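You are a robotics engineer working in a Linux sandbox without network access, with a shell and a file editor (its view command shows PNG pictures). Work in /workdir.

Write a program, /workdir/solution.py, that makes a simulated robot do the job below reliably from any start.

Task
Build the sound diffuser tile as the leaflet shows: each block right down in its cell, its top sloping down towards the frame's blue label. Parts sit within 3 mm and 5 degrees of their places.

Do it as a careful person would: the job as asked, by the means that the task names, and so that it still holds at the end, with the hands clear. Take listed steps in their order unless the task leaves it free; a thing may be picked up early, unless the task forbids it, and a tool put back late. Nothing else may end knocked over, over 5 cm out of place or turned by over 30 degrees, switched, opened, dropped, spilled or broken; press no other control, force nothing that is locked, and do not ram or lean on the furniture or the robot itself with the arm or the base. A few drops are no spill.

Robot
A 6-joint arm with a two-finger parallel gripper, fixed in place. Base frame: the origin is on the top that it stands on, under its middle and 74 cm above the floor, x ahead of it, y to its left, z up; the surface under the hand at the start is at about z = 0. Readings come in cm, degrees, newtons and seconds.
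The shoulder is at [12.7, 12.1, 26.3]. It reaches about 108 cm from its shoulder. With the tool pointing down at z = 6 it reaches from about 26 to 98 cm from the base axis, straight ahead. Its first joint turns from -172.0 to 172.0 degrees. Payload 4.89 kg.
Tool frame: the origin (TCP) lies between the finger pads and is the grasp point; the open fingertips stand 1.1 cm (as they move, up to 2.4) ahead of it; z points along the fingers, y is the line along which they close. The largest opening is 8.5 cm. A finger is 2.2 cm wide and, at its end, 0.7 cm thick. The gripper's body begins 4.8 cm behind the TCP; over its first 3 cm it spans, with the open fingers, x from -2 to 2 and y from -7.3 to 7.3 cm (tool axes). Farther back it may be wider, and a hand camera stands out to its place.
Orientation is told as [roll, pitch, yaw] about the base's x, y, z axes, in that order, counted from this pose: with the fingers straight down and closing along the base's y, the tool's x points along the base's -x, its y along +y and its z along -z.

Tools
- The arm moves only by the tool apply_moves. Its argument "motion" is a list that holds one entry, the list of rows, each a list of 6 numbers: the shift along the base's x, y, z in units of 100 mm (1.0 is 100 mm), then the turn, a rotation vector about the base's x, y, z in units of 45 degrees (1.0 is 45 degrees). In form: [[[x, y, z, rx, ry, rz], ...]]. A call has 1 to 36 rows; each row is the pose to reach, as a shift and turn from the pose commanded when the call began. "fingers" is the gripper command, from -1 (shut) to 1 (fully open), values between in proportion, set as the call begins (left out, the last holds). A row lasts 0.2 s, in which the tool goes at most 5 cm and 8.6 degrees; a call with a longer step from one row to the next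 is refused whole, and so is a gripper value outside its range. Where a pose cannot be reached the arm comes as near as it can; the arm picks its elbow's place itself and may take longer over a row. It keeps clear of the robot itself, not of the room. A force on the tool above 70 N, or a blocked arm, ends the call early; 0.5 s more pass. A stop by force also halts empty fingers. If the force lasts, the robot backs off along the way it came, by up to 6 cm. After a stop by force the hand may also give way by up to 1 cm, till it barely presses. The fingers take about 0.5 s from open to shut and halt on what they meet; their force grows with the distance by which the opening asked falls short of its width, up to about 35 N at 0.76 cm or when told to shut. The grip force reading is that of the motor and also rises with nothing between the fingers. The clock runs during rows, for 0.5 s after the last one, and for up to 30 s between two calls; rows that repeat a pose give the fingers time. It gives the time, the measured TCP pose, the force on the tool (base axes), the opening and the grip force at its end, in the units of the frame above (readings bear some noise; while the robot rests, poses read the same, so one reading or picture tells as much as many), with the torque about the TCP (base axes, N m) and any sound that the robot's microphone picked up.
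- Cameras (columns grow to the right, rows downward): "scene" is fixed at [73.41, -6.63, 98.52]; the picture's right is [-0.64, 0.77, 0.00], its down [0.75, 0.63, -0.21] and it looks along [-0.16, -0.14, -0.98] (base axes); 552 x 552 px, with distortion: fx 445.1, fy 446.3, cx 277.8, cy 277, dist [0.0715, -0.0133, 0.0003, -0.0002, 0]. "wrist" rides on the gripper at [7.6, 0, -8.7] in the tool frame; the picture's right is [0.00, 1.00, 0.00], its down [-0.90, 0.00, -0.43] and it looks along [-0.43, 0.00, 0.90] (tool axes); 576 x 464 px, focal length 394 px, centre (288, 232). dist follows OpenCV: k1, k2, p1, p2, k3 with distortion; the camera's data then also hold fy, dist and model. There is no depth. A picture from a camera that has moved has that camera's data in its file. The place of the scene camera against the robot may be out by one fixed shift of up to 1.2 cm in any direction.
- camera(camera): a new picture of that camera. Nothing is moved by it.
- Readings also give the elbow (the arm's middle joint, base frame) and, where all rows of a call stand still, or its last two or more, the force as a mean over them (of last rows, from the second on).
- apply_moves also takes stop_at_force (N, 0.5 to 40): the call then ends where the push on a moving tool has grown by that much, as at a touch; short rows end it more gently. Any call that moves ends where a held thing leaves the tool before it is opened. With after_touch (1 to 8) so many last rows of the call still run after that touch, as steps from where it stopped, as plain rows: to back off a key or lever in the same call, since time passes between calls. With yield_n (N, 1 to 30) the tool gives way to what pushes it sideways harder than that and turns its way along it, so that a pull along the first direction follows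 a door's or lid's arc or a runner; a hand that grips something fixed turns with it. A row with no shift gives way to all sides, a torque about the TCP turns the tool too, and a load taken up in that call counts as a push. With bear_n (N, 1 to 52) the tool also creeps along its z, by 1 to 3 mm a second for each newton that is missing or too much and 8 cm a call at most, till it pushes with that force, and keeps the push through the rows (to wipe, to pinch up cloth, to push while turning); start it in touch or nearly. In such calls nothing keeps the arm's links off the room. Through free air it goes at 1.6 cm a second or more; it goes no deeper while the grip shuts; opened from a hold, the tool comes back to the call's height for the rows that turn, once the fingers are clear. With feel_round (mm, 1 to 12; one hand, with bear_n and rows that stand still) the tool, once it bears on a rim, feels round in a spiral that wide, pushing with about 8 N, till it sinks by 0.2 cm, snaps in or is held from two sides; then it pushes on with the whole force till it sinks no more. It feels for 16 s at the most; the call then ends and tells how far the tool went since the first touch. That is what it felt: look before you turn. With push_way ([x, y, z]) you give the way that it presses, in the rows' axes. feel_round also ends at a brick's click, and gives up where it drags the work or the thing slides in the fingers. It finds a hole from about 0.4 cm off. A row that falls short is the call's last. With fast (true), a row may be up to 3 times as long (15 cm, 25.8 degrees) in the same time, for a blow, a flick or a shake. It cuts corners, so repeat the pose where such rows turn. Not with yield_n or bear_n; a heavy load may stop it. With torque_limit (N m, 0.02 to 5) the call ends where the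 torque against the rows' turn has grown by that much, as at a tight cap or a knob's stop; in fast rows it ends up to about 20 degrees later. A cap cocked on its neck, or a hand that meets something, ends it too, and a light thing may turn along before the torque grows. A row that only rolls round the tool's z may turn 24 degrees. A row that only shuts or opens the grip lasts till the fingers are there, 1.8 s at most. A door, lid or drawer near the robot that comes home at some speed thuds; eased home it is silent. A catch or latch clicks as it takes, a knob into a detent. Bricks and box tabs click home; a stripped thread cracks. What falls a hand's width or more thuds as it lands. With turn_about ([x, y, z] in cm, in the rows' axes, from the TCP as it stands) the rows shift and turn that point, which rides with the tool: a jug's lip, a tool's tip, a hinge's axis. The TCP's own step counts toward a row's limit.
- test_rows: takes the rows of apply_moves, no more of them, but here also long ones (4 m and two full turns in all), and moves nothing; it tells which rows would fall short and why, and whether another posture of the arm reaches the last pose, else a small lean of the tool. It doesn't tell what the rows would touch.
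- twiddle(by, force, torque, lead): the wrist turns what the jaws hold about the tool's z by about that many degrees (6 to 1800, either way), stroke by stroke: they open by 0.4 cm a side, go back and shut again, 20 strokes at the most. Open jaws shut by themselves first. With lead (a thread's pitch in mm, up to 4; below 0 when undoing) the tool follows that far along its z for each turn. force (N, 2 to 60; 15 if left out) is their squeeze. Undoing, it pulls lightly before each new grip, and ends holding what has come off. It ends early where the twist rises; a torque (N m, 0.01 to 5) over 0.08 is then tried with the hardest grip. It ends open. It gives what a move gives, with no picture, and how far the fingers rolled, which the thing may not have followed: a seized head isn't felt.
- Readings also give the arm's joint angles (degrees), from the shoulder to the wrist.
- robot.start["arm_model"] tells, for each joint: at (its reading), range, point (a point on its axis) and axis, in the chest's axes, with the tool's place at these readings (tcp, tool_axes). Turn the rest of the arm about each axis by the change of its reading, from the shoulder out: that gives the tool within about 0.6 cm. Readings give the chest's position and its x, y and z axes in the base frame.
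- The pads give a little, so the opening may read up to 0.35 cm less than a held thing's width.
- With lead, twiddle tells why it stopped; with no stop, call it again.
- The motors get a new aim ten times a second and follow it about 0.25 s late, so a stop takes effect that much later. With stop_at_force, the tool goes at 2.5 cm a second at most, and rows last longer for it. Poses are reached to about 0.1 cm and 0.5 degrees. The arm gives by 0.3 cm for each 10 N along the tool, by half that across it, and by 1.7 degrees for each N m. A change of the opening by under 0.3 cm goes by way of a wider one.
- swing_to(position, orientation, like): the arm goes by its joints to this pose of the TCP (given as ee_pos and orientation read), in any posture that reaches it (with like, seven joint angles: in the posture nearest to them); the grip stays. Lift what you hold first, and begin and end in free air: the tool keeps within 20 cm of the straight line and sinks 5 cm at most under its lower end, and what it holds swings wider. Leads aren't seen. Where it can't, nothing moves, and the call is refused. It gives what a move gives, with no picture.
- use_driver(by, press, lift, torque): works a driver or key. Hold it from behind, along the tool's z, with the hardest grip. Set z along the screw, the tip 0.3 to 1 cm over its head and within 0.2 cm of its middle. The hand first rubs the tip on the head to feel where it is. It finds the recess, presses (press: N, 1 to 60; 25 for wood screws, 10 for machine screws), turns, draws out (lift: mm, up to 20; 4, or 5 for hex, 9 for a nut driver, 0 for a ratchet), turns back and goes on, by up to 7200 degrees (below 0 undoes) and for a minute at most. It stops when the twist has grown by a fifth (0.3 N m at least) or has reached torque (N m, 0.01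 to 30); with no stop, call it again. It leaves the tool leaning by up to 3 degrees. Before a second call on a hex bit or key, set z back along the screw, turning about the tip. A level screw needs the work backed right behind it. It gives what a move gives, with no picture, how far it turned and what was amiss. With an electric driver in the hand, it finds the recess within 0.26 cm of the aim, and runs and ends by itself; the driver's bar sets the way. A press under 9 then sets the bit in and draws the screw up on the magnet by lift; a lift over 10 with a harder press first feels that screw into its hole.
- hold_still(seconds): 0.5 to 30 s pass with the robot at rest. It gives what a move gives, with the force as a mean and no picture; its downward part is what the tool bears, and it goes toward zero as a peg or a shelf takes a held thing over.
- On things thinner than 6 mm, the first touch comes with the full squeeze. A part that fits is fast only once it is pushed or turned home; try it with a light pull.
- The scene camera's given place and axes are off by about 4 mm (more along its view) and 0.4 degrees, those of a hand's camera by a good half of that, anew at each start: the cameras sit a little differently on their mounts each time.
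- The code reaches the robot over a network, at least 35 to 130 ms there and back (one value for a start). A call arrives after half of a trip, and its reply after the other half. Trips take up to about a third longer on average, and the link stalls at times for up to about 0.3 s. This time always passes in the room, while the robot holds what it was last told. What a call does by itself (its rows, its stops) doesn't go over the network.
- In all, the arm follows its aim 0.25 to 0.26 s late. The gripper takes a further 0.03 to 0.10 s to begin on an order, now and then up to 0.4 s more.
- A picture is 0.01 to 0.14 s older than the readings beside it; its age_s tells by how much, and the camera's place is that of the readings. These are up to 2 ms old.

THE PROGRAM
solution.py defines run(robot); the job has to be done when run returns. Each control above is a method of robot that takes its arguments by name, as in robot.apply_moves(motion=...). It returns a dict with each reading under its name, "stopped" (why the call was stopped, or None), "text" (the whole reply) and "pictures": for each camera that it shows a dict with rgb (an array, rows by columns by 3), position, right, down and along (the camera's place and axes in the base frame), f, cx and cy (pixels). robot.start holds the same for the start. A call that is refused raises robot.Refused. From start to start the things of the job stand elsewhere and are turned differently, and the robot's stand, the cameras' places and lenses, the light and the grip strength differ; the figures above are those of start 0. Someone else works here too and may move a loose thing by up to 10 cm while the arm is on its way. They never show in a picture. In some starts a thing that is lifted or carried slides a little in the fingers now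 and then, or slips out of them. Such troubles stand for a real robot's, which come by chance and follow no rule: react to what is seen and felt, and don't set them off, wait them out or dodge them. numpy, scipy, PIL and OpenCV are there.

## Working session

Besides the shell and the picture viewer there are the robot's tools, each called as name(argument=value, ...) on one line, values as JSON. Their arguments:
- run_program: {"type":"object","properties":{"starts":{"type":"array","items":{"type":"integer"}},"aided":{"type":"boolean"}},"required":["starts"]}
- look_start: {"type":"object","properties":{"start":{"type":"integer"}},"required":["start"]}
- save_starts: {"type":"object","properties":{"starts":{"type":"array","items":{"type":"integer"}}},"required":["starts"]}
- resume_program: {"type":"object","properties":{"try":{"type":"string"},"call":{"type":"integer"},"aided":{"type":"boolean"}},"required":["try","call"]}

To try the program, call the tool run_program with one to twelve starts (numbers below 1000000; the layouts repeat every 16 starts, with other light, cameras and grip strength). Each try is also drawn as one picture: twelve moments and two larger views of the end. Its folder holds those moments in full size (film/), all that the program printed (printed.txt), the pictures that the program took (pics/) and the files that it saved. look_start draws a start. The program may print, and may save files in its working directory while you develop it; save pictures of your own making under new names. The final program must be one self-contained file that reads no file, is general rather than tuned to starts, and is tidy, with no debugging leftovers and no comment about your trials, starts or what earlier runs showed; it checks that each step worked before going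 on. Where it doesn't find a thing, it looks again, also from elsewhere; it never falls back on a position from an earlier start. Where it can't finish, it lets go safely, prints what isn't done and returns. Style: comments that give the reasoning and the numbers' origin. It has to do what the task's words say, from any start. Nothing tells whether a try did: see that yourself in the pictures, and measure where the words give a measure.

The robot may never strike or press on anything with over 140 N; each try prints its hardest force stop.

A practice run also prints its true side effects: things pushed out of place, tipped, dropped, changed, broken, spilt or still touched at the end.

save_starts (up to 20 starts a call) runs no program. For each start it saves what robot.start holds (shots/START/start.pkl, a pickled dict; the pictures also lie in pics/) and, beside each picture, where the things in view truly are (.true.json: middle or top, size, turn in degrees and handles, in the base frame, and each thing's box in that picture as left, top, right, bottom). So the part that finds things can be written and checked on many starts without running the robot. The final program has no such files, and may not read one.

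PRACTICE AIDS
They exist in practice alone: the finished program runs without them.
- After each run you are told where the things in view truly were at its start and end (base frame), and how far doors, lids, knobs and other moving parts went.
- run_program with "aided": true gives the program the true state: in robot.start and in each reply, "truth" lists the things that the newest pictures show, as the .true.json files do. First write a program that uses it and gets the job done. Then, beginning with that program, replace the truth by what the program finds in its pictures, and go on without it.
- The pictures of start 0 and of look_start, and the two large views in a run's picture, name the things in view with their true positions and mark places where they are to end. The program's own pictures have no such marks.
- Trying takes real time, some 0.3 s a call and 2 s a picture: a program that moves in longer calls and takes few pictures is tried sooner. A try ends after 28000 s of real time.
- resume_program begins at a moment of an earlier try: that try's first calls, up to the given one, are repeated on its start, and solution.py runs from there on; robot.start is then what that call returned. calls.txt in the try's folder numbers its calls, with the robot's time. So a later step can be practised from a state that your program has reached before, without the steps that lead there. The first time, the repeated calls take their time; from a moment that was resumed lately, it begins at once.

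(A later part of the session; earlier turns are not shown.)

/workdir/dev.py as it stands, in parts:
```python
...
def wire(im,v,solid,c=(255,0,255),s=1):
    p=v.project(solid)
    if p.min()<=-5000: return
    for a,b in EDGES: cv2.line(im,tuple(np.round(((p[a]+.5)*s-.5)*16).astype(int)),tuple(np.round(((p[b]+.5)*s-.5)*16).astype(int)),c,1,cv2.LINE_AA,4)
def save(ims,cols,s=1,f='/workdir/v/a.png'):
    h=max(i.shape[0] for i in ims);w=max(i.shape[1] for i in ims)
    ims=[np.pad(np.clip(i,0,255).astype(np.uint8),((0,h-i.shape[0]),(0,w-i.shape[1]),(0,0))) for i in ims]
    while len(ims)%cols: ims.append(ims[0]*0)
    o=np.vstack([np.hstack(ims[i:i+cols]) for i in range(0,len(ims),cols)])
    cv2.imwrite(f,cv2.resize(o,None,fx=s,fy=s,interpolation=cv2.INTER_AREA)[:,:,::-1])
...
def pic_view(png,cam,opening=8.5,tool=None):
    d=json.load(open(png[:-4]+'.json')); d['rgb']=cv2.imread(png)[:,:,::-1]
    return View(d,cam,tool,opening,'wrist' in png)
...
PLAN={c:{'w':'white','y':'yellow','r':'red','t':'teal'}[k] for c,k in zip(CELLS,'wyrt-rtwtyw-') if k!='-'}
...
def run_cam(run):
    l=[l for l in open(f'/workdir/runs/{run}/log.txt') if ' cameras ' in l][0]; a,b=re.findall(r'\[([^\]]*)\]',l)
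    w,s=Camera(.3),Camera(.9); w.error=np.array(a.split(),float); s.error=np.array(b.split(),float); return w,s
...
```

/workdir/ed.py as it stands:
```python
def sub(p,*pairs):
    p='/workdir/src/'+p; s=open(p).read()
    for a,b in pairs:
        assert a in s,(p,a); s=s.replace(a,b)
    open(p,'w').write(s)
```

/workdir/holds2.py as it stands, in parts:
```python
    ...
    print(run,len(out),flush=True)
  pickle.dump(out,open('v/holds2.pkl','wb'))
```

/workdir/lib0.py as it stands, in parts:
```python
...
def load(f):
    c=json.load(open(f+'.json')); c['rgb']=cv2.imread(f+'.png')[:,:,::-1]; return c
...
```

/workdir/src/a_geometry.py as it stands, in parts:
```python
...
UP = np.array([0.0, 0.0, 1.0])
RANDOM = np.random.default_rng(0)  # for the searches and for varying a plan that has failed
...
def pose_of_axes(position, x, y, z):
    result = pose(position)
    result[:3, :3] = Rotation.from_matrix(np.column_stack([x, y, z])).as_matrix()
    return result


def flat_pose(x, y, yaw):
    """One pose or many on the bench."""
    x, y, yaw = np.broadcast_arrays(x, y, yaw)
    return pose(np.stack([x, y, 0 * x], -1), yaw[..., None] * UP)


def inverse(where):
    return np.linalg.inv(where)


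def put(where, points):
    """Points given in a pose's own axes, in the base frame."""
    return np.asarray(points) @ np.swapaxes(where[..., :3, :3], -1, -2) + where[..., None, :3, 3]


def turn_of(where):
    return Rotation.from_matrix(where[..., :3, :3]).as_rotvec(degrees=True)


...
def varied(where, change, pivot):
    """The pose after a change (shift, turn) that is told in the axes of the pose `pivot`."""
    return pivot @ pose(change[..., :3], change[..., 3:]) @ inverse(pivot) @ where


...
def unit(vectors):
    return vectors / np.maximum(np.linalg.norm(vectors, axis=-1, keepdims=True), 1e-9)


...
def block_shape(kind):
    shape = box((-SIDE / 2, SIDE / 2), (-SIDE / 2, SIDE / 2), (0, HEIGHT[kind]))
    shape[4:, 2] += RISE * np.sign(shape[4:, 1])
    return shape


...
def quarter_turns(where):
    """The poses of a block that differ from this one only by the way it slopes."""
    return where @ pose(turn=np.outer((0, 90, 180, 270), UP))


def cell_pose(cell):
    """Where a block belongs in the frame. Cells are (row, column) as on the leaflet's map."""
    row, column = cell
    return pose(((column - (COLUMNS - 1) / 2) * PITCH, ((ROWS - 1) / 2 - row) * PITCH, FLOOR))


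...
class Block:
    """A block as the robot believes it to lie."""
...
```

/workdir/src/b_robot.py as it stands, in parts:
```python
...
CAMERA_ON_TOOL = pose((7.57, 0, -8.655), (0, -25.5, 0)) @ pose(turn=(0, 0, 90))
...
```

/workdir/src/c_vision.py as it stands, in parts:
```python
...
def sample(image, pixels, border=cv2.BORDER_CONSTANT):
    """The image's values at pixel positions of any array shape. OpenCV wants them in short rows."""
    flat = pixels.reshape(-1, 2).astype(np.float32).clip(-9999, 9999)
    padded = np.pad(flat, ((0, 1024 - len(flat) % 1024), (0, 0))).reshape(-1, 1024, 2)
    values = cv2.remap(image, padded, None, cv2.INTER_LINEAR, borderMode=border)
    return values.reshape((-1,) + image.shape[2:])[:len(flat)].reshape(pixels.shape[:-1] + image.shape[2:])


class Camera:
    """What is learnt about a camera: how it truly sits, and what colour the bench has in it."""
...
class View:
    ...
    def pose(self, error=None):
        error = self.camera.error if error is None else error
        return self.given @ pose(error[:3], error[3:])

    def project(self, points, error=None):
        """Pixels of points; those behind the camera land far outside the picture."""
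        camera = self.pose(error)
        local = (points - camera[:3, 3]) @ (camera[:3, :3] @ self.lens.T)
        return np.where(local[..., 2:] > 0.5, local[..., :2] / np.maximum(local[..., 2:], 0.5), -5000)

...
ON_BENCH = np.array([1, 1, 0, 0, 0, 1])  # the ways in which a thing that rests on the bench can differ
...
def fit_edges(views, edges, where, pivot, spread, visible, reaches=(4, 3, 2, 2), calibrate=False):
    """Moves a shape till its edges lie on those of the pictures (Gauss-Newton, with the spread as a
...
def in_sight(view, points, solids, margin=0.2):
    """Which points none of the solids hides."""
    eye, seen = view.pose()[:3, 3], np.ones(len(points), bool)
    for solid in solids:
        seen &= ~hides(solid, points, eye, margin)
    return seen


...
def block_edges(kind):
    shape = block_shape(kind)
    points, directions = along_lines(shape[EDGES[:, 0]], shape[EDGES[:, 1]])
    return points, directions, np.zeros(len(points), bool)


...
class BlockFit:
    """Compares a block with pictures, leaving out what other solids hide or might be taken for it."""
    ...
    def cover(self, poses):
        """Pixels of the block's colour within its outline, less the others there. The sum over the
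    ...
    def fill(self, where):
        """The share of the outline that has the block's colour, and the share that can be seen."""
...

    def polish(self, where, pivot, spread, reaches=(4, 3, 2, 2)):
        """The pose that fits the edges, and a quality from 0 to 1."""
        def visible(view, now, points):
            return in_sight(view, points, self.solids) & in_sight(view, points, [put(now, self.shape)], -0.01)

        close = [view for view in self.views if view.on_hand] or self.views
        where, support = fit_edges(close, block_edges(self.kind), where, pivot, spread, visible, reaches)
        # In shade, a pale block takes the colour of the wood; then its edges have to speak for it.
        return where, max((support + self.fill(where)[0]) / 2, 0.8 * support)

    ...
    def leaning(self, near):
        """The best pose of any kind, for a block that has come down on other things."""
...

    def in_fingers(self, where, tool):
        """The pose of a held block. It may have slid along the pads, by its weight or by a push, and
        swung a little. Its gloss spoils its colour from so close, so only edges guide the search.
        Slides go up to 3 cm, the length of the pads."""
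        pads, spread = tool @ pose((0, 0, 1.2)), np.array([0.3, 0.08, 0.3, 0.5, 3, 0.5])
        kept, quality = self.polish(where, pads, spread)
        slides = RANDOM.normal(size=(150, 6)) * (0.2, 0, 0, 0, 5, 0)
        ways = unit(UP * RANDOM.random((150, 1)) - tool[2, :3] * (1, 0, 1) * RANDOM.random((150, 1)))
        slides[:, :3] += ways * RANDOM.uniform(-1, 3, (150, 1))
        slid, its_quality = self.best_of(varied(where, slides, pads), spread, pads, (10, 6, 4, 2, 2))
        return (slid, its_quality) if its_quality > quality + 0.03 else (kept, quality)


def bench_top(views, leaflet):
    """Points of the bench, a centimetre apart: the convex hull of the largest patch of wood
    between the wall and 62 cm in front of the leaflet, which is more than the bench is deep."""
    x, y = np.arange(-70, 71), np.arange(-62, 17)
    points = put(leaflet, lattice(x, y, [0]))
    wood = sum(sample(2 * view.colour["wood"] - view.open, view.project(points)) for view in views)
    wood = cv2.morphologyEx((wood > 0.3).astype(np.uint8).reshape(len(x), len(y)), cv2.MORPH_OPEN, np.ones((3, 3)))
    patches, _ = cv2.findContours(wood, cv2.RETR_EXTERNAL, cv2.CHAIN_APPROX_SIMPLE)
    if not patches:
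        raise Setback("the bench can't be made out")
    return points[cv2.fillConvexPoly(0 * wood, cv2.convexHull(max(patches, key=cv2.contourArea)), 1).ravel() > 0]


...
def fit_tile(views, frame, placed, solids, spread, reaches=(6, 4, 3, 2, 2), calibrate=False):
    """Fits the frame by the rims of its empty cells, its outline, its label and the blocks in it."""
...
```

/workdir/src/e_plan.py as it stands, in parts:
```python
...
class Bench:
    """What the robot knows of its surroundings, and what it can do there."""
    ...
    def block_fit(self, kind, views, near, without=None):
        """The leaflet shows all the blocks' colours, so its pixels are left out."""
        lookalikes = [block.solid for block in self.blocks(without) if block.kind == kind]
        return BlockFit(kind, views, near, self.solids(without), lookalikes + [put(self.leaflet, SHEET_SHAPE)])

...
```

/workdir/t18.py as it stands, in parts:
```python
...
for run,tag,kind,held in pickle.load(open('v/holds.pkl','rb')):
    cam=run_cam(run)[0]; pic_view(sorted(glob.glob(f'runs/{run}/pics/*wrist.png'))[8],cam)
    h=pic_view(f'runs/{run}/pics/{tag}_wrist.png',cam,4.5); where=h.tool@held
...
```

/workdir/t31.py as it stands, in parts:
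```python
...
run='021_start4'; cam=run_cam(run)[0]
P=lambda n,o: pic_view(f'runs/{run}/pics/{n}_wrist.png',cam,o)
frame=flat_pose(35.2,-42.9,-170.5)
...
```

```bash
cd /workdir && cat > t32.py <<'E'
exec(open('dev.py').read())
H=pickle.load(open('v/holds2.pkl','rb')); cams={}; R=[]
part=int(sys.argv[1])
for i,(run,f,kind,held,width,cq,line) in list(enumerate(H))[part::2]:
    if run not in cams: cams[run]=run_cam(run)[0]; pic_view(sorted(glob.glob(f'runs/{run}/pics/*wrist.png'))[3],cams[run])
    v=pic_view(f,cams[run],width); where=v.tool@held; tool=v.tool
    fit=BlockFit(kind,[v],where[:3,3],[],[])
    pads, spread = tool @ pose((0, 0, 1.2)), np.array([0.3, 0.08, 0.3, 0.5, 3, 0.5])
    vis=lambda view,now,points: in_sight(view,points,[put(now,fit.shape)],-0.01)
    def one(start,reaches):
        w,s=fit_edges([v],block_edges(kind),start,pads,spread,vis,reaches)
        P=put(w,block_edges(kind)[0]); n=((sample(v.open,v.project(P))>.99)&vis(v,w,P)).sum()
        d=inverse(pads)@w@inverse(where)@pads
        return np.r_[s,n,fit.fill(w)[0],fit.cover(w[None])[0],d[:3,3],turn_of(d)]
    slides = RANDOM.normal(size=(200, 6)) * (0.2, 0, 0, 0, 6, 0)
    ways = unit(UP * RANDOM.random((200, 1)) - tool[2, :3] * (1, 0, 1) * RANDOM.random((200, 1)))
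    slides[:, :3] += ways * RANDOM.uniform(-1, 3, (200, 1))
    R.append((i,np.array([one(where,(4,3,2,2))]+[one(s,(10,6,4,2,2)) for s in varied(where,slides,pads)])))
pickle.dump(R,open(f'v/hf{part}.pkl','wb'))
E
time (OMP_NUM_THREADS=1 python t32.py 0 & OMP_NUM_THREADS=1 python t32.py 1; wait)
cat > t33.py <<'E'
exec(open('dev.py').read())
H=pickle.load(open('v/holds2.pkl','rb')); R=dict(pickle.load(open('v/hf0.pkl','rb'))+pickle.load(open('v/hf1.pkl','rb')))
def old(r):
    q=np.maximum((r[:,0]+r[:,2])/2,.8*r[:,0]); k=1+np.argmax(q[1:]+.5*r[1:,3]/abs(r[1:,3]).max()); return k if q[k]>q[0]+.03 else 0
def new(r):
    return np.argmax(r[:,1]*(r[:,0]-.3))
fmt=lambda x:f's{x[0]:.2f} n{x[1]:.0f} f{x[2]:.2f} [{x[4]:.1f} {x[6]:.1f} {x[8]:.0f}]'
for i in sorted(R):
    r=R[i]; a,b=old(r),new(r)
    far=np.flatnonzero((np.hypot(r[:,4]-r[b,4],r[:,6]-r[b,6])>.5)|(abs(r[:,8]-r[b,8])>5)); c=far[new(r[far])]
    sc=r[:,1]*(r[:,0]-.3)
    if a or np.hypot(r[b,4],r[b,6])>.3 or sc[c]>.7*sc[b] or r[b,0]<.6: print(i,H[i][0][4:],H[i][2],f'{H[i][5]:.2f}','| kept',fmt(r[0]),'| old',fmt(r[a]),'| new',fmt(r[b]),f'| rival {sc[c]/sc[b]:.2f}',fmt(r[c]))
E
python t33.py
```

```text
0 start3 yellow 0.93 | kept s0.89 n49 f0.99 [0.0 -0.1 0] | old s0.89 n49 f0.99 [0.0 -0.1 0] | new s0.89 n49 f0.99 [0.0 -0.1 0] | rival 0.74 s0.75 n47 f0.95 [0.3 -0.5 -1]
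1 start3 yellow 0.86 | kept s0.18 n43 f0.52 [-0.2 0.1 -2] | old s0.78 n50 f0.86 [0.6 2.2 -4] | new s0.80 n49 f0.86 [0.6 2.2 -4] | rival 0.79 s0.70 n49 f0.78 [0.9 1.3 -6]
2 start3 yellow 0.88 | kept s0.77 n45 f0.93 [-0.0 0.0 -1] | old s0.77 n45 f0.93 [-0.0 0.0 -1] | new s0.78 n46 f0.93 [-0.0 0.0 -0] | rival 0.76 s0.66 n47 f0.93 [0.3 -0.1 -6]
3 start3 teal 0.89 | kept s0.77 n56 f0.98 [0.0 0.0 -1] | old s0.77 n56 f0.98 [0.0 0.0 -1] | new s0.77 n56 f0.98 [-0.0 0.0 -1] | rival 0.74 s0.65 n55 f0.86 [0.8 -0.7 5]
4 start3 teal 0.86 | kept s0.76 n58 f0.95 [0.0 0.3 2] | old s0.86 n60 f0.96 [0.1 0.3 1] | new s0.86 n60 f0.96 [0.1 0.3 1] | rival 0.30 s0.48 n56 f0.89 [-0.1 -0.1 6]
8 start3 white 0.88 | kept s0.68 n97 f0.90 [0.0 -0.2 0] | old s0.78 n103 f1.00 [-0.2 0.3 6] | new s0.73 n120 f1.00 [-2.3 1.7 7] | rival 1.00 s0.83 n98 f0.93 [-0.2 0.0 0]
9 start3 white 0.82 | kept s0.74 n73 f0.94 [-0.0 0.1 1] | old s0.92 n77 f1.00 [0.1 0.6 -1] | new s0.92 n77 f1.00 [0.1 0.6 -1] | rival 0.69 s0.75 n73 f0.94 [-0.0 0.1 1]
10 start3 red 0.89 | kept s0.59 n81 f0.91 [0.0 -0.0 0] | old s0.91 n85 f0.99 [0.0 1.1 0] | new s0.91 n85 f0.99 [0.0 1.1 0] | rival 0.47 s0.59 n83 f0.92 [0.0 0.3 0]
13 start9 yellow 0.82 | kept s0.76 n46 f0.89 [-0.0 0.0 -1] | old s0.76 n46 f0.89 [-0.0 0.0 -1] | new s0.79 n47 f0.88 [-0.0 0.1 -1] | rival 0.74 s0.59 n59 f0.86 [0.4 3.0 -20]
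14 start9 yellow 0.79 | kept s0.95 n45 f0.63 [-0.0 0.1 0] | old s0.95 n45 f0.63 [-0.0 0.1 0] | new s0.95 n45 f0.63 [-0.0 0.1 0] | rival 0.93 s0.91 n45 f0.60 [-0.2 -0.1 -11]
18 start9 teal 0.90 | kept s0.81 n61 f0.97 [-0.0 0.2 1] | old s0.94 n61 f0.97 [0.0 0.1 -0] | new s0.94 n62 f0.97 [0.0 0.1 -0] | rival 0.53 s0.65 n60 f0.88 [0.3 -0.6 -1]
22 start9 white 0.89 | kept s0.80 n75 f0.96 [-0.0 0.3 -1] | old s0.92 n74 f0.98 [-0.0 0.4 -1] | new s0.92 n75 f0.98 [-0.0 0.4 -1] | rival 0.41 s0.56 n73 f0.91 [-0.1 -0.1 1]
25 start10 yellow 0.84 | kept s0.76 n47 f0.83 [-0.0 0.0 -1] | old s0.76 n47 f0.83 [-0.0 0.0 -1] | new s0.80 n47 f0.83 [-0.1 0.1 1] | rival 0.85 s0.69 n51 f0.82 [0.8 0.6 -23]
26 start10 yellow 0.73 | kept s0.62 n46 f0.91 [0.2 -0.3 2] | old s0.88 n47 f0.98 [-0.4 0.2 -2] | new s0.94 n47 f0.98 [-0.3 0.1 7] | rival 0.92 s0.88 n47 f0.98 [-0.4 0.2 -2]
31 start10 white 0.54 | kept s0.24 n70 f0.97 [0.1 -0.1 0] | old s0.74 n68 f0.97 [-0.2 -1.0 7] | new s0.74 n68 f0.97 [-0.2 -1.0 7] | rival 0.28 s0.61 n27 f0.97 [0.1 -1.4 -3]
32 start10 white 0.94 | kept s0.54 n70 f0.88 [-0.0 0.0 1] | old s0.98 n74 f0.97 [-0.0 0.6 1] | new s0.98 n74 f0.97 [-0.0 0.6 1] | rival 0.47 s0.62 n73 f0.92 [0.2 0.1 0]
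33 start10 white 0.91 | kept s0.53 n66 f0.46 [0.1 -0.1 -2] | old s0.53 n66 f0.46 [0.1 -0.1 -2] | new s0.83 n64 f0.44 [0.3 0.2 -1] | rival 0.74 s0.68 n66 f0.35 [1.1 0.6 -2]
34 start10 white 0.91 | kept s0.48 n66 f0.48 [0.0 -0.0 -1] | old s0.48 n66 f0.48 [0.0 -0.0 -1] | new s0.83 n64 f0.45 [0.3 0.2 -1] | rival 0.74 s0.68 n66 f0.41 [0.1 1.0 10]
35 start10 white 0.92 | kept s0.79 n66 f0.13 [0.0 0.0 -0] | old s0.83 n66 f0.13 [0.1 -0.0 -0] | new s0.83 n66 f0.13 [0.1 -0.0 -0] | rival 0.80 s0.74 n65 f0.08 [-0.1 0.6 8]
36 start10 white 0.92 | kept s0.78 n66 f0.13 [0.0 0.0 -0] | old s0.78 n66 f0.13 [0.0 0.0 -0] | new s0.81 n66 f0.13 [0.0 0.0 0] | rival 0.85 s0.74 n65 f0.08 [-0.1 0.6 8]
37 start10 white 0.92 | kept s0.79 n66 f0.13 [0.0 0.0 0] | old s0.79 n66 f0.13 [0.0 0.0 0] | new s0.81 n66 f0.13 [0.0 0.0 0] | rival 0.86 s0.75 n65 f0.08 [-0.1 0.6 8]
40 start12 yellow 0.92 | kept s0.72 n47 f0.94 [-0.1 0.1 -1] | old s0.72 n47 f0.94 [-0.1 0.1 -1] | new s0.74 n47 f0.94 [-0.1 0.1 -1] | rival 0.84 s0.67 n47 f0.85 [0.4 -0.5 8]
41 start12 yellow 0.64 | kept s0.42 n44 f0.94 [0.0 0.1 2] | old s0.51 n45 f0.96 [-0.0 0.3 4] | new s0.67 n50 f0.85 [0.5 -1.3 -29] | rival 0.68 s0.54 n52 f0.88 [0.1 2.2 7]
42 start12 teal 0.85 | kept s0.52 n59 f0.90 [-0.0 0.2 4] | old s0.87 n60 f0.98 [0.0 0.7 2] | new s0.87 n60 f0.98 [0.0 0.7 2] | rival 0.55 s0.60 n61 f0.90 [0.3 0.0 1]
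47 start12 white 0.87 | kept s0.64 n68 f0.97 [0.1 -0.0 1] | old s0.79 n70 f0.98 [0.2 0.2 1] | new s0.79 n70 f0.98 [0.2 0.2 1] | rival 0.55 s0.56 n72 f0.94 [0.6 0.8 0]
53 start2 yellow 0.89 | kept s0.77 n48 f0.95 [-0.0 0.0 0] | old s0.77 n48 f0.95 [-0.0 0.0 0] | new s0.81 n48 f0.95 [-0.0 0.0 0] | rival 0.91 s0.78 n47 f0.90 [0.0 -0.4 -27]
55 start2 yellow 0.86 | kept s0.98 n34 f0.85 [0.1 0.0 -0] | old s0.98 n34 f0.85 [0.1 0.0 -0] | new s0.98 n34 f0.85 [0.1 0.0 -0] | rival 0.87 s0.62 n63 f0.85 [-0.1 -0.0 -9]
56 start2 yellow 0.86 | kept s0.75 n48 f0.98 [-0.0 0.1 -1] | old s0.75 n48 f0.98 [-0.0 0.1 -1] | new s0.83 n47 f0.95 [0.2 -0.3 -1] | rival 0.71 s0.62 n55 f0.98 [0.0 2.5 -22]
57 start2 teal 0.91 | kept s0.90 n59 f0.99 [-0.0 0.0 0] | old s0.90 n59 f0.99 [-0.0 0.0 0] | new s0.98 n59 f0.99 [-0.3 -0.1 -13] | rival 0.88 s0.90 n59 f0.99 [-0.0 0.0 0]
58 start2 teal 0.91 | kept s0.94 n59 f0.98 [-0.0 0.1 0] | old s0.94 n59 f0.98 [-0.0 0.1 0] | new s0.98 n59 f0.98 [-0.3 -0.1 -13] | rival 0.93 s0.94 n59 f0.98 [-0.0 0.1 0]
64 start2 teal 0.88 | kept s0.78 n59 f0.97 [-0.0 0.1 1] | old s0.86 n59 f0.97 [0.0 0.1 -0] | new s0.86 n59 f0.97 [0.0 0.1 -0] | rival 0.35 s0.50 n58 f0.94 [0.0 0.1 5]
67 start2 teal 0.62 | kept s0.29 n52 f0.78 [0.0 0.0 0] | old s0.94 n55 f0.97 [-1.3 0.7 1] | new s0.94 n55 f0.97 [-1.3 0.7 1] | rival 0.41 s0.58 n51 f0.84 [-0.3 -0.1 2]
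69 start2 white 0.59 | kept s0.43 n71 f0.99 [0.0 0.0 1] | old s0.58 n70 f0.99 [-0.1 0.1 8] | new s0.58 n70 f0.99 [-0.1 0.1 8] | rival 0.60 s0.45 n78 f1.00 [0.0 2.8 -0]
70 start2 white 0.58 | kept s0.44 n71 f0.96 [0.1 -0.1 1] | old s0.57 n70 f0.96 [-0.1 0.1 7] | new s0.56 n71 f0.96 [-0.0 0.0 7] | rival 0.77 s0.52 n66 f0.92 [-0.2 -0.5 10]
71 start8 yellow 0.82 | kept s0.79 n47 f0.58 [-0.1 0.1 -0] | old s0.79 n47 f0.58 [-0.1 0.1 -0] | new s0.79 n47 f0.58 [-0.1 0.1 -0] | rival 0.97 s0.79 n46 f0.51 [0.5 -0.7 10]
72 start8 yellow 0.93 | kept s0.99 n31 f0.86 [-0.0 0.0 -0] | old s0.99 n31 f0.86 [-0.0 0.0 -0] | new s0.86 n49 f0.86 [0.0 0.1 5] | rival 0.81 s0.99 n32 f0.86 [0.0 0.1 0]
73 start8 yellow 0.76 | kept s0.69 n47 f0.82 [-0.1 0.1 0] | old s0.82 n47 f0.83 [-0.2 0.1 2] | new s0.82 n47 f0.83 [-0.2 0.1 2] | rival 0.84 s0.69 n53 f0.91 [0.1 1.8 -22]
74 start8 teal 0.86 | kept s0.72 n58 f0.94 [-0.1 0.0 1] | old s0.83 n57 f0.92 [0.0 -0.2 0] | new s0.81 n60 f0.94 [0.0 -0.0 -1] | rival 0.84 s0.74 n58 f0.89 [0.2 -0.2 5]
75 start8 teal 0.89 | kept s0.72 n55 f0.96 [-0.0 0.0 -0] | old s0.72 n55 f0.96 [-0.0 0.0 -0] | new s0.73 n56 f0.95 [-0.0 -0.0 -0] | rival 0.95 s0.63 n69 f0.99 [0.4 2.9 -20]
76 start8 teal 0.87 | kept s0.89 n59 f0.97 [-0.1 0.1 0] | old s0.89 n59 f0.97 [-0.1 0.1 0] | new s0.89 n59 f0.97 [-0.1 0.1 0] | rival 0.89 s0.82 n60 f0.98 [0.0 0.3 12]
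80 start8 white 0.82 | kept s0.73 n47 f0.43 [0.0 0.1 1] | old s0.73 n47 f0.43 [0.0 0.1 1] | new s0.77 n48 f0.42 [0.2 -0.1 -1] | rival 0.75 s0.66 n48 f0.43 [0.2 -0.4 -6]
83 start8 red 0.93 | kept s0.92 n44 f0.99 [0.1 -0.1 -0] | old s0.92 n44 f0.99 [0.1 -0.1 -0] | new s0.92 n44 f0.99 [0.1 -0.1 -0] | rival 0.78 s0.81 n42 f0.88 [-0.9 -0.7 -1]
85 start10 yellow 0.85 | kept s0.67 n48 f0.88 [0.0 0.2 1] | old s0.87 n48 f0.89 [-0.0 0.4 0] | new s0.87 n48 f0.89 [-0.0 0.4 0] | rival 0.75 s0.67 n55 f0.84 [1.0 1.7 -20]
86 start10 yellow 0.81 | kept s0.89 n57 f0.98 [-0.2 0.3 -2] | old s0.89 n57 f0.98 [-0.2 0.3 -2] | new s0.89 n57 f0.98 [-0.2 0.3 -2] | rival 0.80 s0.77 n57 f0.88 [0.2 -0.7 -2]
87 start10 yellow 0.89 | kept s0.97 n40 f0.99 [-0.0 0.0 0] | old s0.97 n40 f0.99 [-0.0 0.0 0] | new s0.90 n54 f0.99 [-1.2 2.1 15] | rival 0.86 s0.97 n41 f0.99 [-0.0 0.0 0]
88 start10 yellow 0.89 | kept s0.68 n48 f0.86 [0.0 0.1 1] | old s0.82 n49 f0.88 [-0.1 0.4 0] | new s0.82 n49 f0.88 [-0.1 0.4 0] | rival 0.80 s0.73 n48 f0.79 [0.4 -0.2 9]
89 start10 teal 0.90 | kept s0.72 n57 f0.95 [-0.0 0.2 2] | old s0.91 n60 f0.99 [-0.1 0.5 0] | new s0.91 n60 f0.99 [-0.1 0.5 0] | rival 0.50 s0.60 n60 f0.92 [0.2 0.2 6]
90 start10 teal 0.89 | kept s0.76 n58 f0.98 [-0.1 0.1 1] | old s0.91 n57 f0.99 [-0.0 0.1 -0] | new s0.91 n57 f0.99 [-0.0 0.1 -0] | rival 0.59 s0.66 n57 f0.92 [0.2 -0.5 -1]
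91 start10 teal 0.77 | kept s0.63 n61 f0.96 [-0.0 -0.0 -1] | old s0.81 n59 f0.98 [-0.2 0.2 3] | new s0.81 n59 f0.98 [-0.2 0.2 3] | rival 0.61 s0.60 n61 f0.98 [-0.2 0.1 -3]
92 start10 teal 0.84 | kept s0.45 n59 f0.90 [-0.1 -0.1 1] | old s0.77 n60 f0.96 [0.2 0.3 -2] | new s0.78 n61 f0.97 [0.2 0.5 1] | rival 0.54 s0.56 n60 f0.85 [0.6 -0.7 -5]
95 start10 white 0.93 | kept s0.86 n47 f1.00 [-0.0 0.1 -1] | old s0.86 n47 f1.00 [-0.0 0.1 -1] | new s0.95 n47 f0.96 [0.2 0.0 -2] | rival 0.96 s0.65 n84 f1.00 [-0.1 1.5 8]
98 start10 red 0.83 | kept s0.69 n65 f0.95 [-0.0 0.2 1] | old s0.83 n56 f0.95 [-0.3 -0.9 -15] | new s0.83 n56 f0.95 [-0.3 -0.9 -15] | rival 0.87 s0.69 n65 f0.95 [-0.0 0.2 1]
99 start10 red 0.92 | kept s0.98 n46 f0.99 [0.1 -0.1 -1] | old s0.98 n46 f0.99 [0.1 -0.1 -1] | new s0.98 n46 f0.99 [0.1 -0.1 -1] | rival 0.70 s0.80 n44 f0.99 [1.9 1.0 -1]
101 start2 yellow 0.91 | kept s0.89 n49 f0.99 [0.0 -0.0 0] | old s0.89 n49 f0.99 [0.0 -0.0 0] | new s0.89 n49 f0.99 [0.0 -0.0 0] | rival 0.75 s0.75 n49 f0.94 [0.4 -0.7 -2]
102 start2 yellow 0.77 | kept s0.70 n47 f0.96 [-0.0 0.0 1] | old s0.70 n47 f0.96 [-0.0 0.0 1] | new s0.73 n46 f0.95 [0.1 -0.3 -0] | rival 0.87 s0.63 n53 f0.96 [0.2 2.2 -22]
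103 start2 teal 0.88 | kept s0.72 n38 f0.98 [-0.1 0.1 1] | old s0.94 n40 f0.97 [0.1 -0.1 1] | new s0.94 n40 f0.97 [0.1 -0.1 1] | rival 0.69 s0.77 n38 f0.91 [-0.1 0.0 6]
104 start2 teal 0.94 | kept s0.92 n60 f0.98 [0.0 0.0 0] | old s0.92 n60 f0.98 [0.0 0.0 0] | new s0.92 n60 f0.98 [0.0 0.0 0] | rival 0.98 s0.90 n61 f0.98 [-0.2 -0.1 -12]
106 start2 white 0.57 | kept s0.00 n16 f0.92 [0.0 0.0 0] | old s0.86 n28 f0.92 [0.2 -0.4 11] | new s0.72 n38 f0.92 [-0.2 0.3 11] | rival 0.97 s0.86 n28 f0.92 [0.2 -0.4 11]
107 start2 white 0.78 | kept s0.92 n73 f0.98 [0.2 -0.3 0] | old s0.92 n73 f0.98 [0.2 -0.3 0] | new s0.93 n73 f0.98 [0.2 -0.3 0] | rival 0.80 s0.80 n73 f0.98 [-0.0 0.2 0]
108 start2 white 0.85 | kept s0.57 n60 f0.91 [-0.0 0.1 -1] | old s0.78 n56 f0.92 [-0.1 0.0 -3] | new s0.78 n56 f0.92 [-0.1 0.0 -3] | rival 0.85 s0.65 n65 f0.91 [-0.1 0.6 -2]
109 start2 white 0.88 | kept s0.72 n67 f0.98 [0.1 -0.0 -1] | old s0.72 n67 f0.98 [0.1 -0.0 -1] | new s0.76 n67 f0.97 [0.2 -0.1 0] | rival 0.74 s0.65 n65 f0.89 [-0.4 -1.0 0]
113 start12 yellow 0.85 | kept s0.33 n47 f0.90 [0.1 -0.1 2] | old s0.79 n49 f0.98 [-0.0 0.5 3] | new s0.79 n49 f0.97 [-0.0 0.5 3] | rival 0.96 s0.78 n48 f0.92 [0.3 0.1 8]
114 start12 yellow 0.85 | kept s0.76 n47 f0.66 [0.1 0.1 0] | old s0.76 n47 f0.66 [0.1 0.1 0] | new s0.76 n48 f0.68 [-0.1 0.4 1] | rival 0.83 s0.69 n47 f0.68 [0.2 0.2 -4]
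115 start12 yellow 0.85 | kept s0.58 n47 f0.64 [-0.0 -0.0 4] | old s0.65 n53 f0.84 [0.3 1.8 -21] | new s0.85 n48 f0.68 [-0.0 0.4 -1] | rival 0.87 s0.78 n48 f0.59 [0.5 -0.7 -3]
117 start12 teal 0.92 | kept s0.87 n64 f0.98 [-0.0 0.0 0] | old s0.87 n64 f0.98 [-0.0 0.0 0] | new s0.88 n65 f0.98 [-0.0 0.0 0] | rival 0.80 s0.71 n73 f0.89 [0.3 1.6 -7]
123 start12 white 0.56 | kept s0.87 n69 f0.90 [-0.0 0.1 9] | old s0.87 n69 f0.90 [-0.0 0.1 9] | new s0.88 n69 f0.90 [-0.0 0.1 9] | rival 0.74 s0.72 n72 f0.94 [-0.1 0.7 10]
126 start12 red 0.92 | kept s0.58 n81 f0.86 [-0.0 -0.1 1] | old s0.93 n87 f0.99 [-0.0 1.3 1] | new s0.93 n87 f0.99 [-0.0 1.3 1] | rival 0.84 s0.85 n84 f0.76 [0.5 -1.1 -27]
127 start12 red 0.81 | kept s0.76 n81 f0.96 [-0.0 0.1 -1] | old s0.91 n84 f0.99 [-0.0 0.3 -1] | new s0.91 n84 f0.99 [-0.0 0.3 -1] | rival 0.51 s0.63 n79 f0.91 [-0.0 -0.3 -0]
128 start4 yellow 0.81 | kept s0.77 n46 f0.75 [0.0 0.0 -2] | old s0.77 n46 f0.75 [0.0 0.0 -2] | new s0.77 n46 f0.75 [0.0 0.0 -2] | rival 0.78 s0.62 n53 f0.89 [0.1 2.1 -22]
129 start4 yellow 0.72 | kept s0.25 n48 f0.76 [0.1 -0.1 1] | old s0.64 n51 f0.91 [0.2 1.4 -7] | new s0.78 n47 f0.77 [-0.2 0.0 14] | rival 0.87 s0.72 n47 f0.77 [0.1 -0.5 13]
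131 start4 teal 0.88 | kept s0.57 n60 f0.85 [-0.0 0.2 1] | old s0.75 n60 f0.89 [-0.0 0.5 2] | new s0.76 n60 f0.89 [-0.0 0.5 2] | rival 0.83 s0.69 n59 f0.72 [-0.2 -0.5 -28]
137 start4 red 0.82 | kept s0.88 n81 f0.99 [-0.1 0.1 1] | old s0.95 n81 f0.99 [-0.1 0.1 1] | new s0.95 n81 f0.99 [-0.1 0.1 1] | rival 0.54 s0.63 n85 f0.99 [-0.0 0.6 -0]
real	3m19.442s
user	6m33.163s
sys	0m0.331s
```

```bash
cd /workdir && cat > t33.py <<'E'
exec(open('dev.py').read())
H=pickle.load(open('v/holds2.pkl','rb')); R=dict(pickle.load(open('v/hf0.pkl','rb'))+pickle.load(open('v/hf1.pkl','rb')))
cam=Camera(.3); D={}
def downs(i):
    d=json.load(open(H[i][1][:-4]+'.json')); t=pose_of_axes(d['position'],d['right'],d['down'],d['along'])@inverse(CAMERA_ON_TOOL)
    return unit(-t[2,:3]*(1,0,1))
def odd(r,i):
    g=downs(i); a=r[:,4:7]@g
    return np.linalg.norm(r[:,4:7]-np.maximum(a,0)[:,None]*g,axis=1),np.maximum(a,0)
def A(r,i):
    o,a=odd(r,i); return r[:,0]-.015*abs(r[:,8])-.3*o-.02*a
def B(r,i):
    o,a=odd(r,i); return r[:,1]*(r[:,0]-.3)/50-.015*abs(r[:,8])-.3*o-.02*a
fmt=lambda x:f's{x[0]:.2f} n{x[1]:.0f} [{x[4]:.1f} {x[6]:.1f} {x[8]:.0f}]'
m=[]
for i in sorted(R):
    r=R[i]; a,b=np.argmax(A(r,i)),np.argmax(B(r,i))
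    far=np.flatnonzero((np.hypot(r[:,4]-r[a,4],r[:,6]-r[a,6])>.5)|(abs(r[:,8]-r[a,8])>5)); c=far[np.argmax(A(r[far],i))]
    sc=A(r,i); m.append(sc[a]-sc[c])
    if abs(r[a,8])>3 or abs(r[a,4])>.15 or np.hypot(*(r[a]-r[b])[[4,6]])>.15 or m[-1]<.15 or r[a,0]<.65: print(i,H[i][0],H[i][2],f'{H[i][5]:.2f}',downs(i)[0].round(1),'| kept',fmt(r[0]),'| A',fmt(r[a]),'| B',fmt(r[b]),f'| rival {m[-1]:.2f}',fmt(r[c]))
print(np.sort([R[i][np.argmax(A(R[i],i)),0] for i in R])[:12])
E
python t33.py
```

```text
1 018_start3 yellow 0.86 0.3 | kept s0.18 n43 [-0.2 0.1 -2] | A s0.80 n49 [0.6 2.2 -4] | B s0.80 n49 [0.6 2.2 -4] | rival 0.21 s0.65 n50 [0.4 2.7 -2]
8 018_start3 white 0.88 -0.9 | kept s0.68 n97 [0.0 -0.2 0] | A s0.83 n98 [-0.2 0.0 0] | B s0.83 n98 [-0.2 0.0 0] | rival 0.14 s0.79 n102 [-0.3 0.3 7]
26 019_start10 yellow 0.73 -0.9 | kept s0.62 n46 [0.2 -0.3 2] | A s0.88 n47 [-0.4 0.2 -2] | B s0.88 n47 [-0.4 0.2 -2] | rival 0.02 s0.93 n47 [-0.3 0.1 7]
31 019_start10 white 0.54 -0.0 | kept s0.24 n70 [0.1 -0.1 0] | A s0.74 n68 [-0.2 -1.0 7] | B s0.74 n68 [-0.2 -1.0 7] | rival 0.13 s0.56 n31 [-0.4 -0.4 -13]
33 019_start10 white 0.91 0.9 | kept s0.53 n66 [0.1 -0.1 -2] | A s0.83 n64 [0.3 0.2 -1] | B s0.83 n64 [0.3 0.2 -1] | rival 0.18 s0.67 n65 [1.1 0.6 -1]
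34 019_start10 white 0.91 0.9 | kept s0.48 n66 [0.0 -0.0 -1] | A s0.83 n64 [0.3 0.2 -1] | B s0.83 n64 [0.3 0.2 -1] | rival 0.21 s0.65 n65 [1.1 0.6 -2]
41 019_start12 yellow 0.64 -0.0 | kept s0.42 n44 [0.0 0.1 2] | A s0.47 n44 [0.0 0.3 1] | B s0.52 n51 [0.1 1.9 2] | rival 0.01 s0.52 n51 [0.1 1.9 2]
44 019_start12 teal 0.93 -0.9 | kept s0.96 n56 [-0.2 0.1 -0] | A s0.96 n56 [-0.2 0.1 -0] | B s0.96 n56 [-0.2 0.1 -0] | rival 0.58 s0.42 n57 [-0.7 0.3 2]
47 019_start12 white 0.87 0.5 | kept s0.64 n68 [0.1 -0.0 1] | A s0.79 n70 [0.2 0.2 1] | B s0.79 n70 [0.2 0.2 1] | rival 0.25 s0.56 n72 [0.6 0.8 0]
67 019_start2 teal 0.62 -0.9 | kept s0.29 n52 [0.0 0.0 0] | A s0.94 n55 [-1.3 0.7 1] | B s0.94 n55 [-1.3 0.7 1] | rival 0.42 s0.58 n51 [-0.3 -0.1 2]
69 019_start2 white 0.59 -0.0 | kept s0.43 n71 [0.0 0.0 1] | A s0.58 n70 [-0.0 0.1 8] | B s0.58 n70 [-0.0 0.1 8] | rival 0.04 s0.43 n71 [0.0 0.0 1]
70 019_start2 white 0.58 -0.0 | kept s0.44 n71 [0.1 -0.1 1] | A s0.56 n71 [-0.0 0.0 7] | B s0.56 n71 [-0.0 0.0 7] | rival 0.04 s0.44 n71 [0.1 -0.1 1]
73 019_start8 yellow 0.76 0.0 | kept s0.69 n47 [-0.1 0.1 0] | A s0.82 n47 [-0.2 0.1 2] | B s0.82 n47 [-0.2 0.1 2] | rival 0.16 s0.62 n47 [0.0 0.0 -3]
80 019_start8 white 0.82 0.9 | kept s0.73 n47 [0.0 0.1 1] | A s0.77 n48 [0.2 -0.0 -0] | B s0.77 n48 [0.2 -0.0 -0] | rival 0.17 s0.64 n42 [1.9 0.9 -0]
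86 020_start10 yellow 0.81 -0.0 | kept s0.89 n57 [-0.2 0.3 -2] | A s0.89 n57 [-0.2 0.3 -2] | B s0.89 n57 [-0.2 0.3 -2] | rival 0.26 s0.73 n57 [0.2 -0.5 -2]
91 020_start10 teal 0.77 -0.0 | kept s0.63 n61 [-0.0 -0.0 -1] | A s0.81 n59 [-0.2 0.2 3] | B s0.81 n59 [-0.2 0.2 3] | rival 0.21 s0.60 n61 [-0.2 0.1 -3]
92 020_start10 teal 0.84 0.5 | kept s0.45 n59 [-0.1 -0.1 1] | A s0.76 n60 [0.2 0.3 -0] | B s0.78 n61 [0.2 0.5 1] | rival 0.30 s0.48 n58 [-0.1 -0.1 0]
95 020_start10 white 0.93 0.0 | kept s0.86 n47 [-0.0 0.1 -1] | A s0.95 n47 [0.2 0.0 -2] | B s0.95 n47 [0.2 0.0 -2] | rival 0.39 s0.64 n80 [0.1 0.7 8]
106 020_start2 white 0.57 -0.0 | kept s0.00 n16 [0.0 0.0 0] | A s0.86 n28 [0.2 -0.4 11] | B s0.72 n38 [-0.2 0.3 11] | rival 0.07 s0.72 n38 [-0.2 0.3 11]
107 020_start2 white 0.78 -0.0 | kept s0.92 n73 [0.2 -0.3 0] | A s0.93 n73 [0.2 -0.3 0] | B s0.93 n73 [0.2 -0.3 0] | rival 0.04 s0.80 n73 [-0.0 0.2 0]
108 020_start2 white 0.85 -0.0 | kept s0.57 n60 [-0.0 0.1 -1] | A s0.78 n56 [-0.1 0.0 -3] | B s0.78 n56 [-0.1 0.0 -3] | rival 0.14 s0.65 n65 [-0.1 0.6 -2]
109 020_start2 white 0.88 0.5 | kept s0.72 n67 [0.1 -0.0 -1] | A s0.76 n67 [0.2 -0.1 0] | B s0.76 n67 [0.2 -0.1 0] | rival 0.23 s0.54 n68 [0.5 0.5 0]
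113 021_start12 yellow 0.85 -0.0 | kept s0.33 n47 [0.1 -0.1 2] | A s0.79 n49 [-0.0 0.5 3] | B s0.79 n49 [-0.0 0.5 3] | rival 0.14 s0.79 n47 [0.3 0.1 8]
114 021_start12 yellow 0.85 -0.0 | kept s0.76 n47 [0.1 0.1 0] | A s0.76 n47 [0.1 0.1 0] | B s0.76 n48 [-0.1 0.4 1] | rival 0.19 s0.68 n47 [0.2 0.2 -5]
121 021_start12 white 0.56 -0.0 | kept s0.87 n69 [-0.0 0.1 9] | A s0.87 n69 [-0.0 0.1 9] | B s0.87 n69 [-0.0 0.1 9] | rival 0.31 s0.54 n71 [0.0 0.6 6]
122 021_start12 white 0.56 -0.0 | kept s0.88 n69 [-0.0 0.1 9] | A s0.88 n69 [-0.0 0.1 9] | B s0.88 n69 [-0.0 0.1 9] | rival 0.30 s0.56 n72 [0.1 0.6 6]
123 021_start12 white 0.56 -0.0 | kept s0.87 n69 [-0.0 0.1 9] | A s0.88 n69 [-0.0 0.1 9] | B s0.88 n69 [-0.0 0.1 9] | rival 0.20 s0.72 n72 [-0.1 0.7 10]
129 021_start4 yellow 0.72 0.0 | kept s0.25 n48 [0.1 -0.1 1] | A s0.78 n47 [-0.2 0.0 14] | B s0.78 n47 [-0.2 0.0 14] | rival 0.07 s0.59 n53 [-0.0 2.0 -7]
[0.47 0.56 0.58 0.69 0.7  0.73 0.74 0.74 0.76 0.76 0.76 0.76]
```

```bash
cd /workdir && python - <<'E'
from ed import sub
s=open('src/c_vision.py').read()
a=s.index('    def in_fingers'); b=s.index('def bench_top')
s=s[:a]+'''    def in_fingers(self, where, tool):
        """The pose of a held block, and the share of its edges that is met; from so close, gloss spoils
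        its colour. It may have slid by up to 3 cm, the length of the pads. Seen from one side, a swung
        block looks much like a shifted one, so what its weight doesn't explain counts against a pose."""
        pads, down = tool @ pose((0, 0, 1.2)), unit(-tool[2, :3] * (1, 0, 1))
        spread = np.array([0.3, 0.08, 0.3, 0.5, 3, 0.5])  # the pads fix one shift and two turns
        slides = RANDOM.normal(size=(150, 6)) * (0.2, 0, 0.1, 0, 4, 0)
        slides[:, :3] += np.outer(np.linspace(-0.6, 3, 150), down)
        fits = [self.on_edges(where, pads, spread, (4, 3, 2, 2))]
        fits += [self.on_edges(start, pads, spread, (10, 6, 4, 2, 2)) for start in varied(where, slides, pads)]
        poses, supports = map(np.array, zip(*fits))
        changes = inverse(pads) @ poses @ inverse(where) @ pads
        slid = np.maximum(changes[:, :3, 3] @ down, 0)
        strayed = np.linalg.norm(changes[:, :3, 3] - np.outer(slid, down), axis=1)
        return fits[np.argmax(supports - 0.02 * slid - 0.3 * strayed - 0.015 * abs(turn_of(changes)[:, 1]))]


'''+s[b:]
open('src/c_vision.py','w').write(s)
sub('c_vision.py',('''    def polish(self, where, pivot, spread, reaches=(4, 3, 2, 2)):
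        """The pose that fits the edges, and a quality from 0 to 1."""
        def visible(view, now, points):
            return in_sight(view, points, self.solids) & in_sight(view, points, [put(now, self.shape)], -0.01)

        close = [view for view in self.views if view.on_hand] or self.views
        where, support = fit_edges(close, block_edges(self.kind), where, pivot, spread, visible, reaches)
''','''    def on_edges(self, where, pivot, spread, reaches):
        def visible(view, now, points):
            return in_sight(view, points, self.solids) & in_sight(view, points, [put(now, self.shape)], -0.01)

        close = [view for view in self.views if view.on_hand] or self.views
        return fit_edges(close, block_edges(self.kind), where, pivot, spread, visible, reaches)

    def polish(self, where, pivot, spread, reaches=(4, 3, 2, 2)):
        """The pose that fits the edges, and a quality from 0 to 1."""
        where, support = self.on_edges(where, pivot, spread, reaches)
'''))
E
cat > t34.py <<'E'
exec(open('dev.py').read())
run='021_start4'; cam=run_cam(run)[0]
P=lambda n,o: pic_view(f'runs/{run}/pics/{n}_wrist.png',cam,o)
frame=flat_pose(35.2,-42.9,-170.5)
v0=P('102',8.5); frame,_=fit_tile([v0],frame,{(0,1):'yellow'},[],ON_BENCH*(.5,.5,0,0,0,2))
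b=frame@cell_pose((2,1))@pose(turn=(0,0,180))
v1=P('106',6.5); v2=P('113',4.5); V=[P('118',5.5),P('121',5.5),P('125',5.5)]
held=inverse(v1.tool)@b; where=v2.tool@held; pads=v2.tool@pose((0,0,1.2))
fit=BlockFit('yellow',[v2],where[:3,3],[],[])
for i in range(4):
    f,q=fit.in_fingers(where,v2.tool); print(q,(inverse(pads)@f@inverse(where)@pads)[:3,3],turn_of(inverse(pads)@f@inverse(where)@pads))
B=Bench(); B.frame=frame; B.plan=PLAN; B.placed={(0,1):'yellow'}; B.leaflet=flat_pose(48.46,-41.51,-88.29)
seat=frame@cell_pose((2,1)); ims=[]
for views in ([V[0]],V[1:],V):
    fit=B.block_fit('yellow',views,Block('yellow',seat).middle,(2,1))
    sp=np.array([0.05, 0.05, 0.3, 2, 2, 1])
    for t in quarter_turns(seat):
        w,q=fit.polish(t,seat,sp); print('  ',len(views),round(q,2),fit.on_edges(w,seat,sp,(2,))[1].round(2),(inverse(seat)@w)[:3,3],turn_of(inverse(seat)@w))
    t=time.time(); w,q=fit.leaning(Block('yellow',seat).middle); print('lean',q,(inverse(seat)@w)[:3,3],turn_of(inverse(seat)@w),time.time()-t)
for v in V:
    im=cv2.resize(v.image,None,fx=2,fy=2).astype(np.uint8); wire(im,v,put(w,block_shape('yellow')),s=2); wire(im,v,put(seat,block_shape('yellow')),(0,255,0),s=2); c=(v.project(seat[:3,3]+3*UP)*2).astype(int); ims.append(im[c[1]-170:c[1]+170,c[0]-170:c[0]+170])
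save(ims,3,1.4)
E
python t34.py; grep -h " seat " runs/01[89]*/log.txt runs/02*/log.txt | awk '{print $6, $8}' | tr -d ')' | awk '$2>0.6{print $1}' | sort | head -30 | tr '\n' ' '
```

```text
0.7792442140315943 [-0.19 -0.15  0.13] [ 0.13  0.49 -0.11]
0.7792058270456165 [-0.19 -0.15  0.13] [ 0.12  0.53 -0.11]
0.7794562494152052 [-0.19 -0.15  0.13] [ 0.12  0.53 -0.1 ]
0.7801521962951904 [-0.19 -0.15  0.14] [ 0.13  0.52 -0.09]
   1 0.73 0.56 [-0.01  0.03  0.33] [-2.63 -1.12  0.03]
   1 0.75 0.67 [0.04 0.04 0.63] [-4.31  3.04 89.42]
   1 0.53 0.24 [-0.01  0.    0.43] [ -2.09   0.44 179.72]
   1 0.65 0.37 [-0.01  0.02 -0.18] [ -1.47  -2.94 -90.03]
lean 0.925010986751269 [-0.09 -0.2   0.95] [-21.14  -0.02  -0.14] 0.47487449645996094
   2 0.67 0.43 [-0.04  0.01 -0.24] [ 0.67 -1.66 -0.43]
   2 0.65 0.43 [-0.04  0.01 -0.49] [-1.14 -2.43 89.59]
   2 0.61 0.39 [-0.02  0.03  0.42] [ -1.72  -3.35 179.68]
   2 0.63 0.38 [-0.    0.01 -0.45] [  1.47   0.31 -90.31]
lean 0.8947387984448365 [-0.2  -0.32  0.89] [-22.19   2.15   0.04] 0.8735799789428711
   3 0.66 0.38 [-0.06  0.02 -0.17] [-0.84 -1.43 -0.78]
   3 0.61 0.33 [-0.03  0.01 -0.26] [-0.17 -1.81 89.51]
   3 0.58 0.35 [-0.01  0.03  0.59] [ -1.65  -3.57 179.47]
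   3 0.61 0.33 [-0.    0.01 -0.42] [  1.39   0.27 -90.46]
lean 0.8739414696190873 [-0.11 -0.19  0.95] [-20.84   0.6   -0.23] 1.0644729137420654
0.70 0.71 0.72 0.73 0.75 0.75 0.76 0.77 0.79 0.79 0.81 0.82 0.83 0.83 0.84 0.84 0.84 0.84 0.84 0.84 0.84 0.84 0.84 0.84 0.85 0.85 0.85 0.85 0.85 0.85 
```

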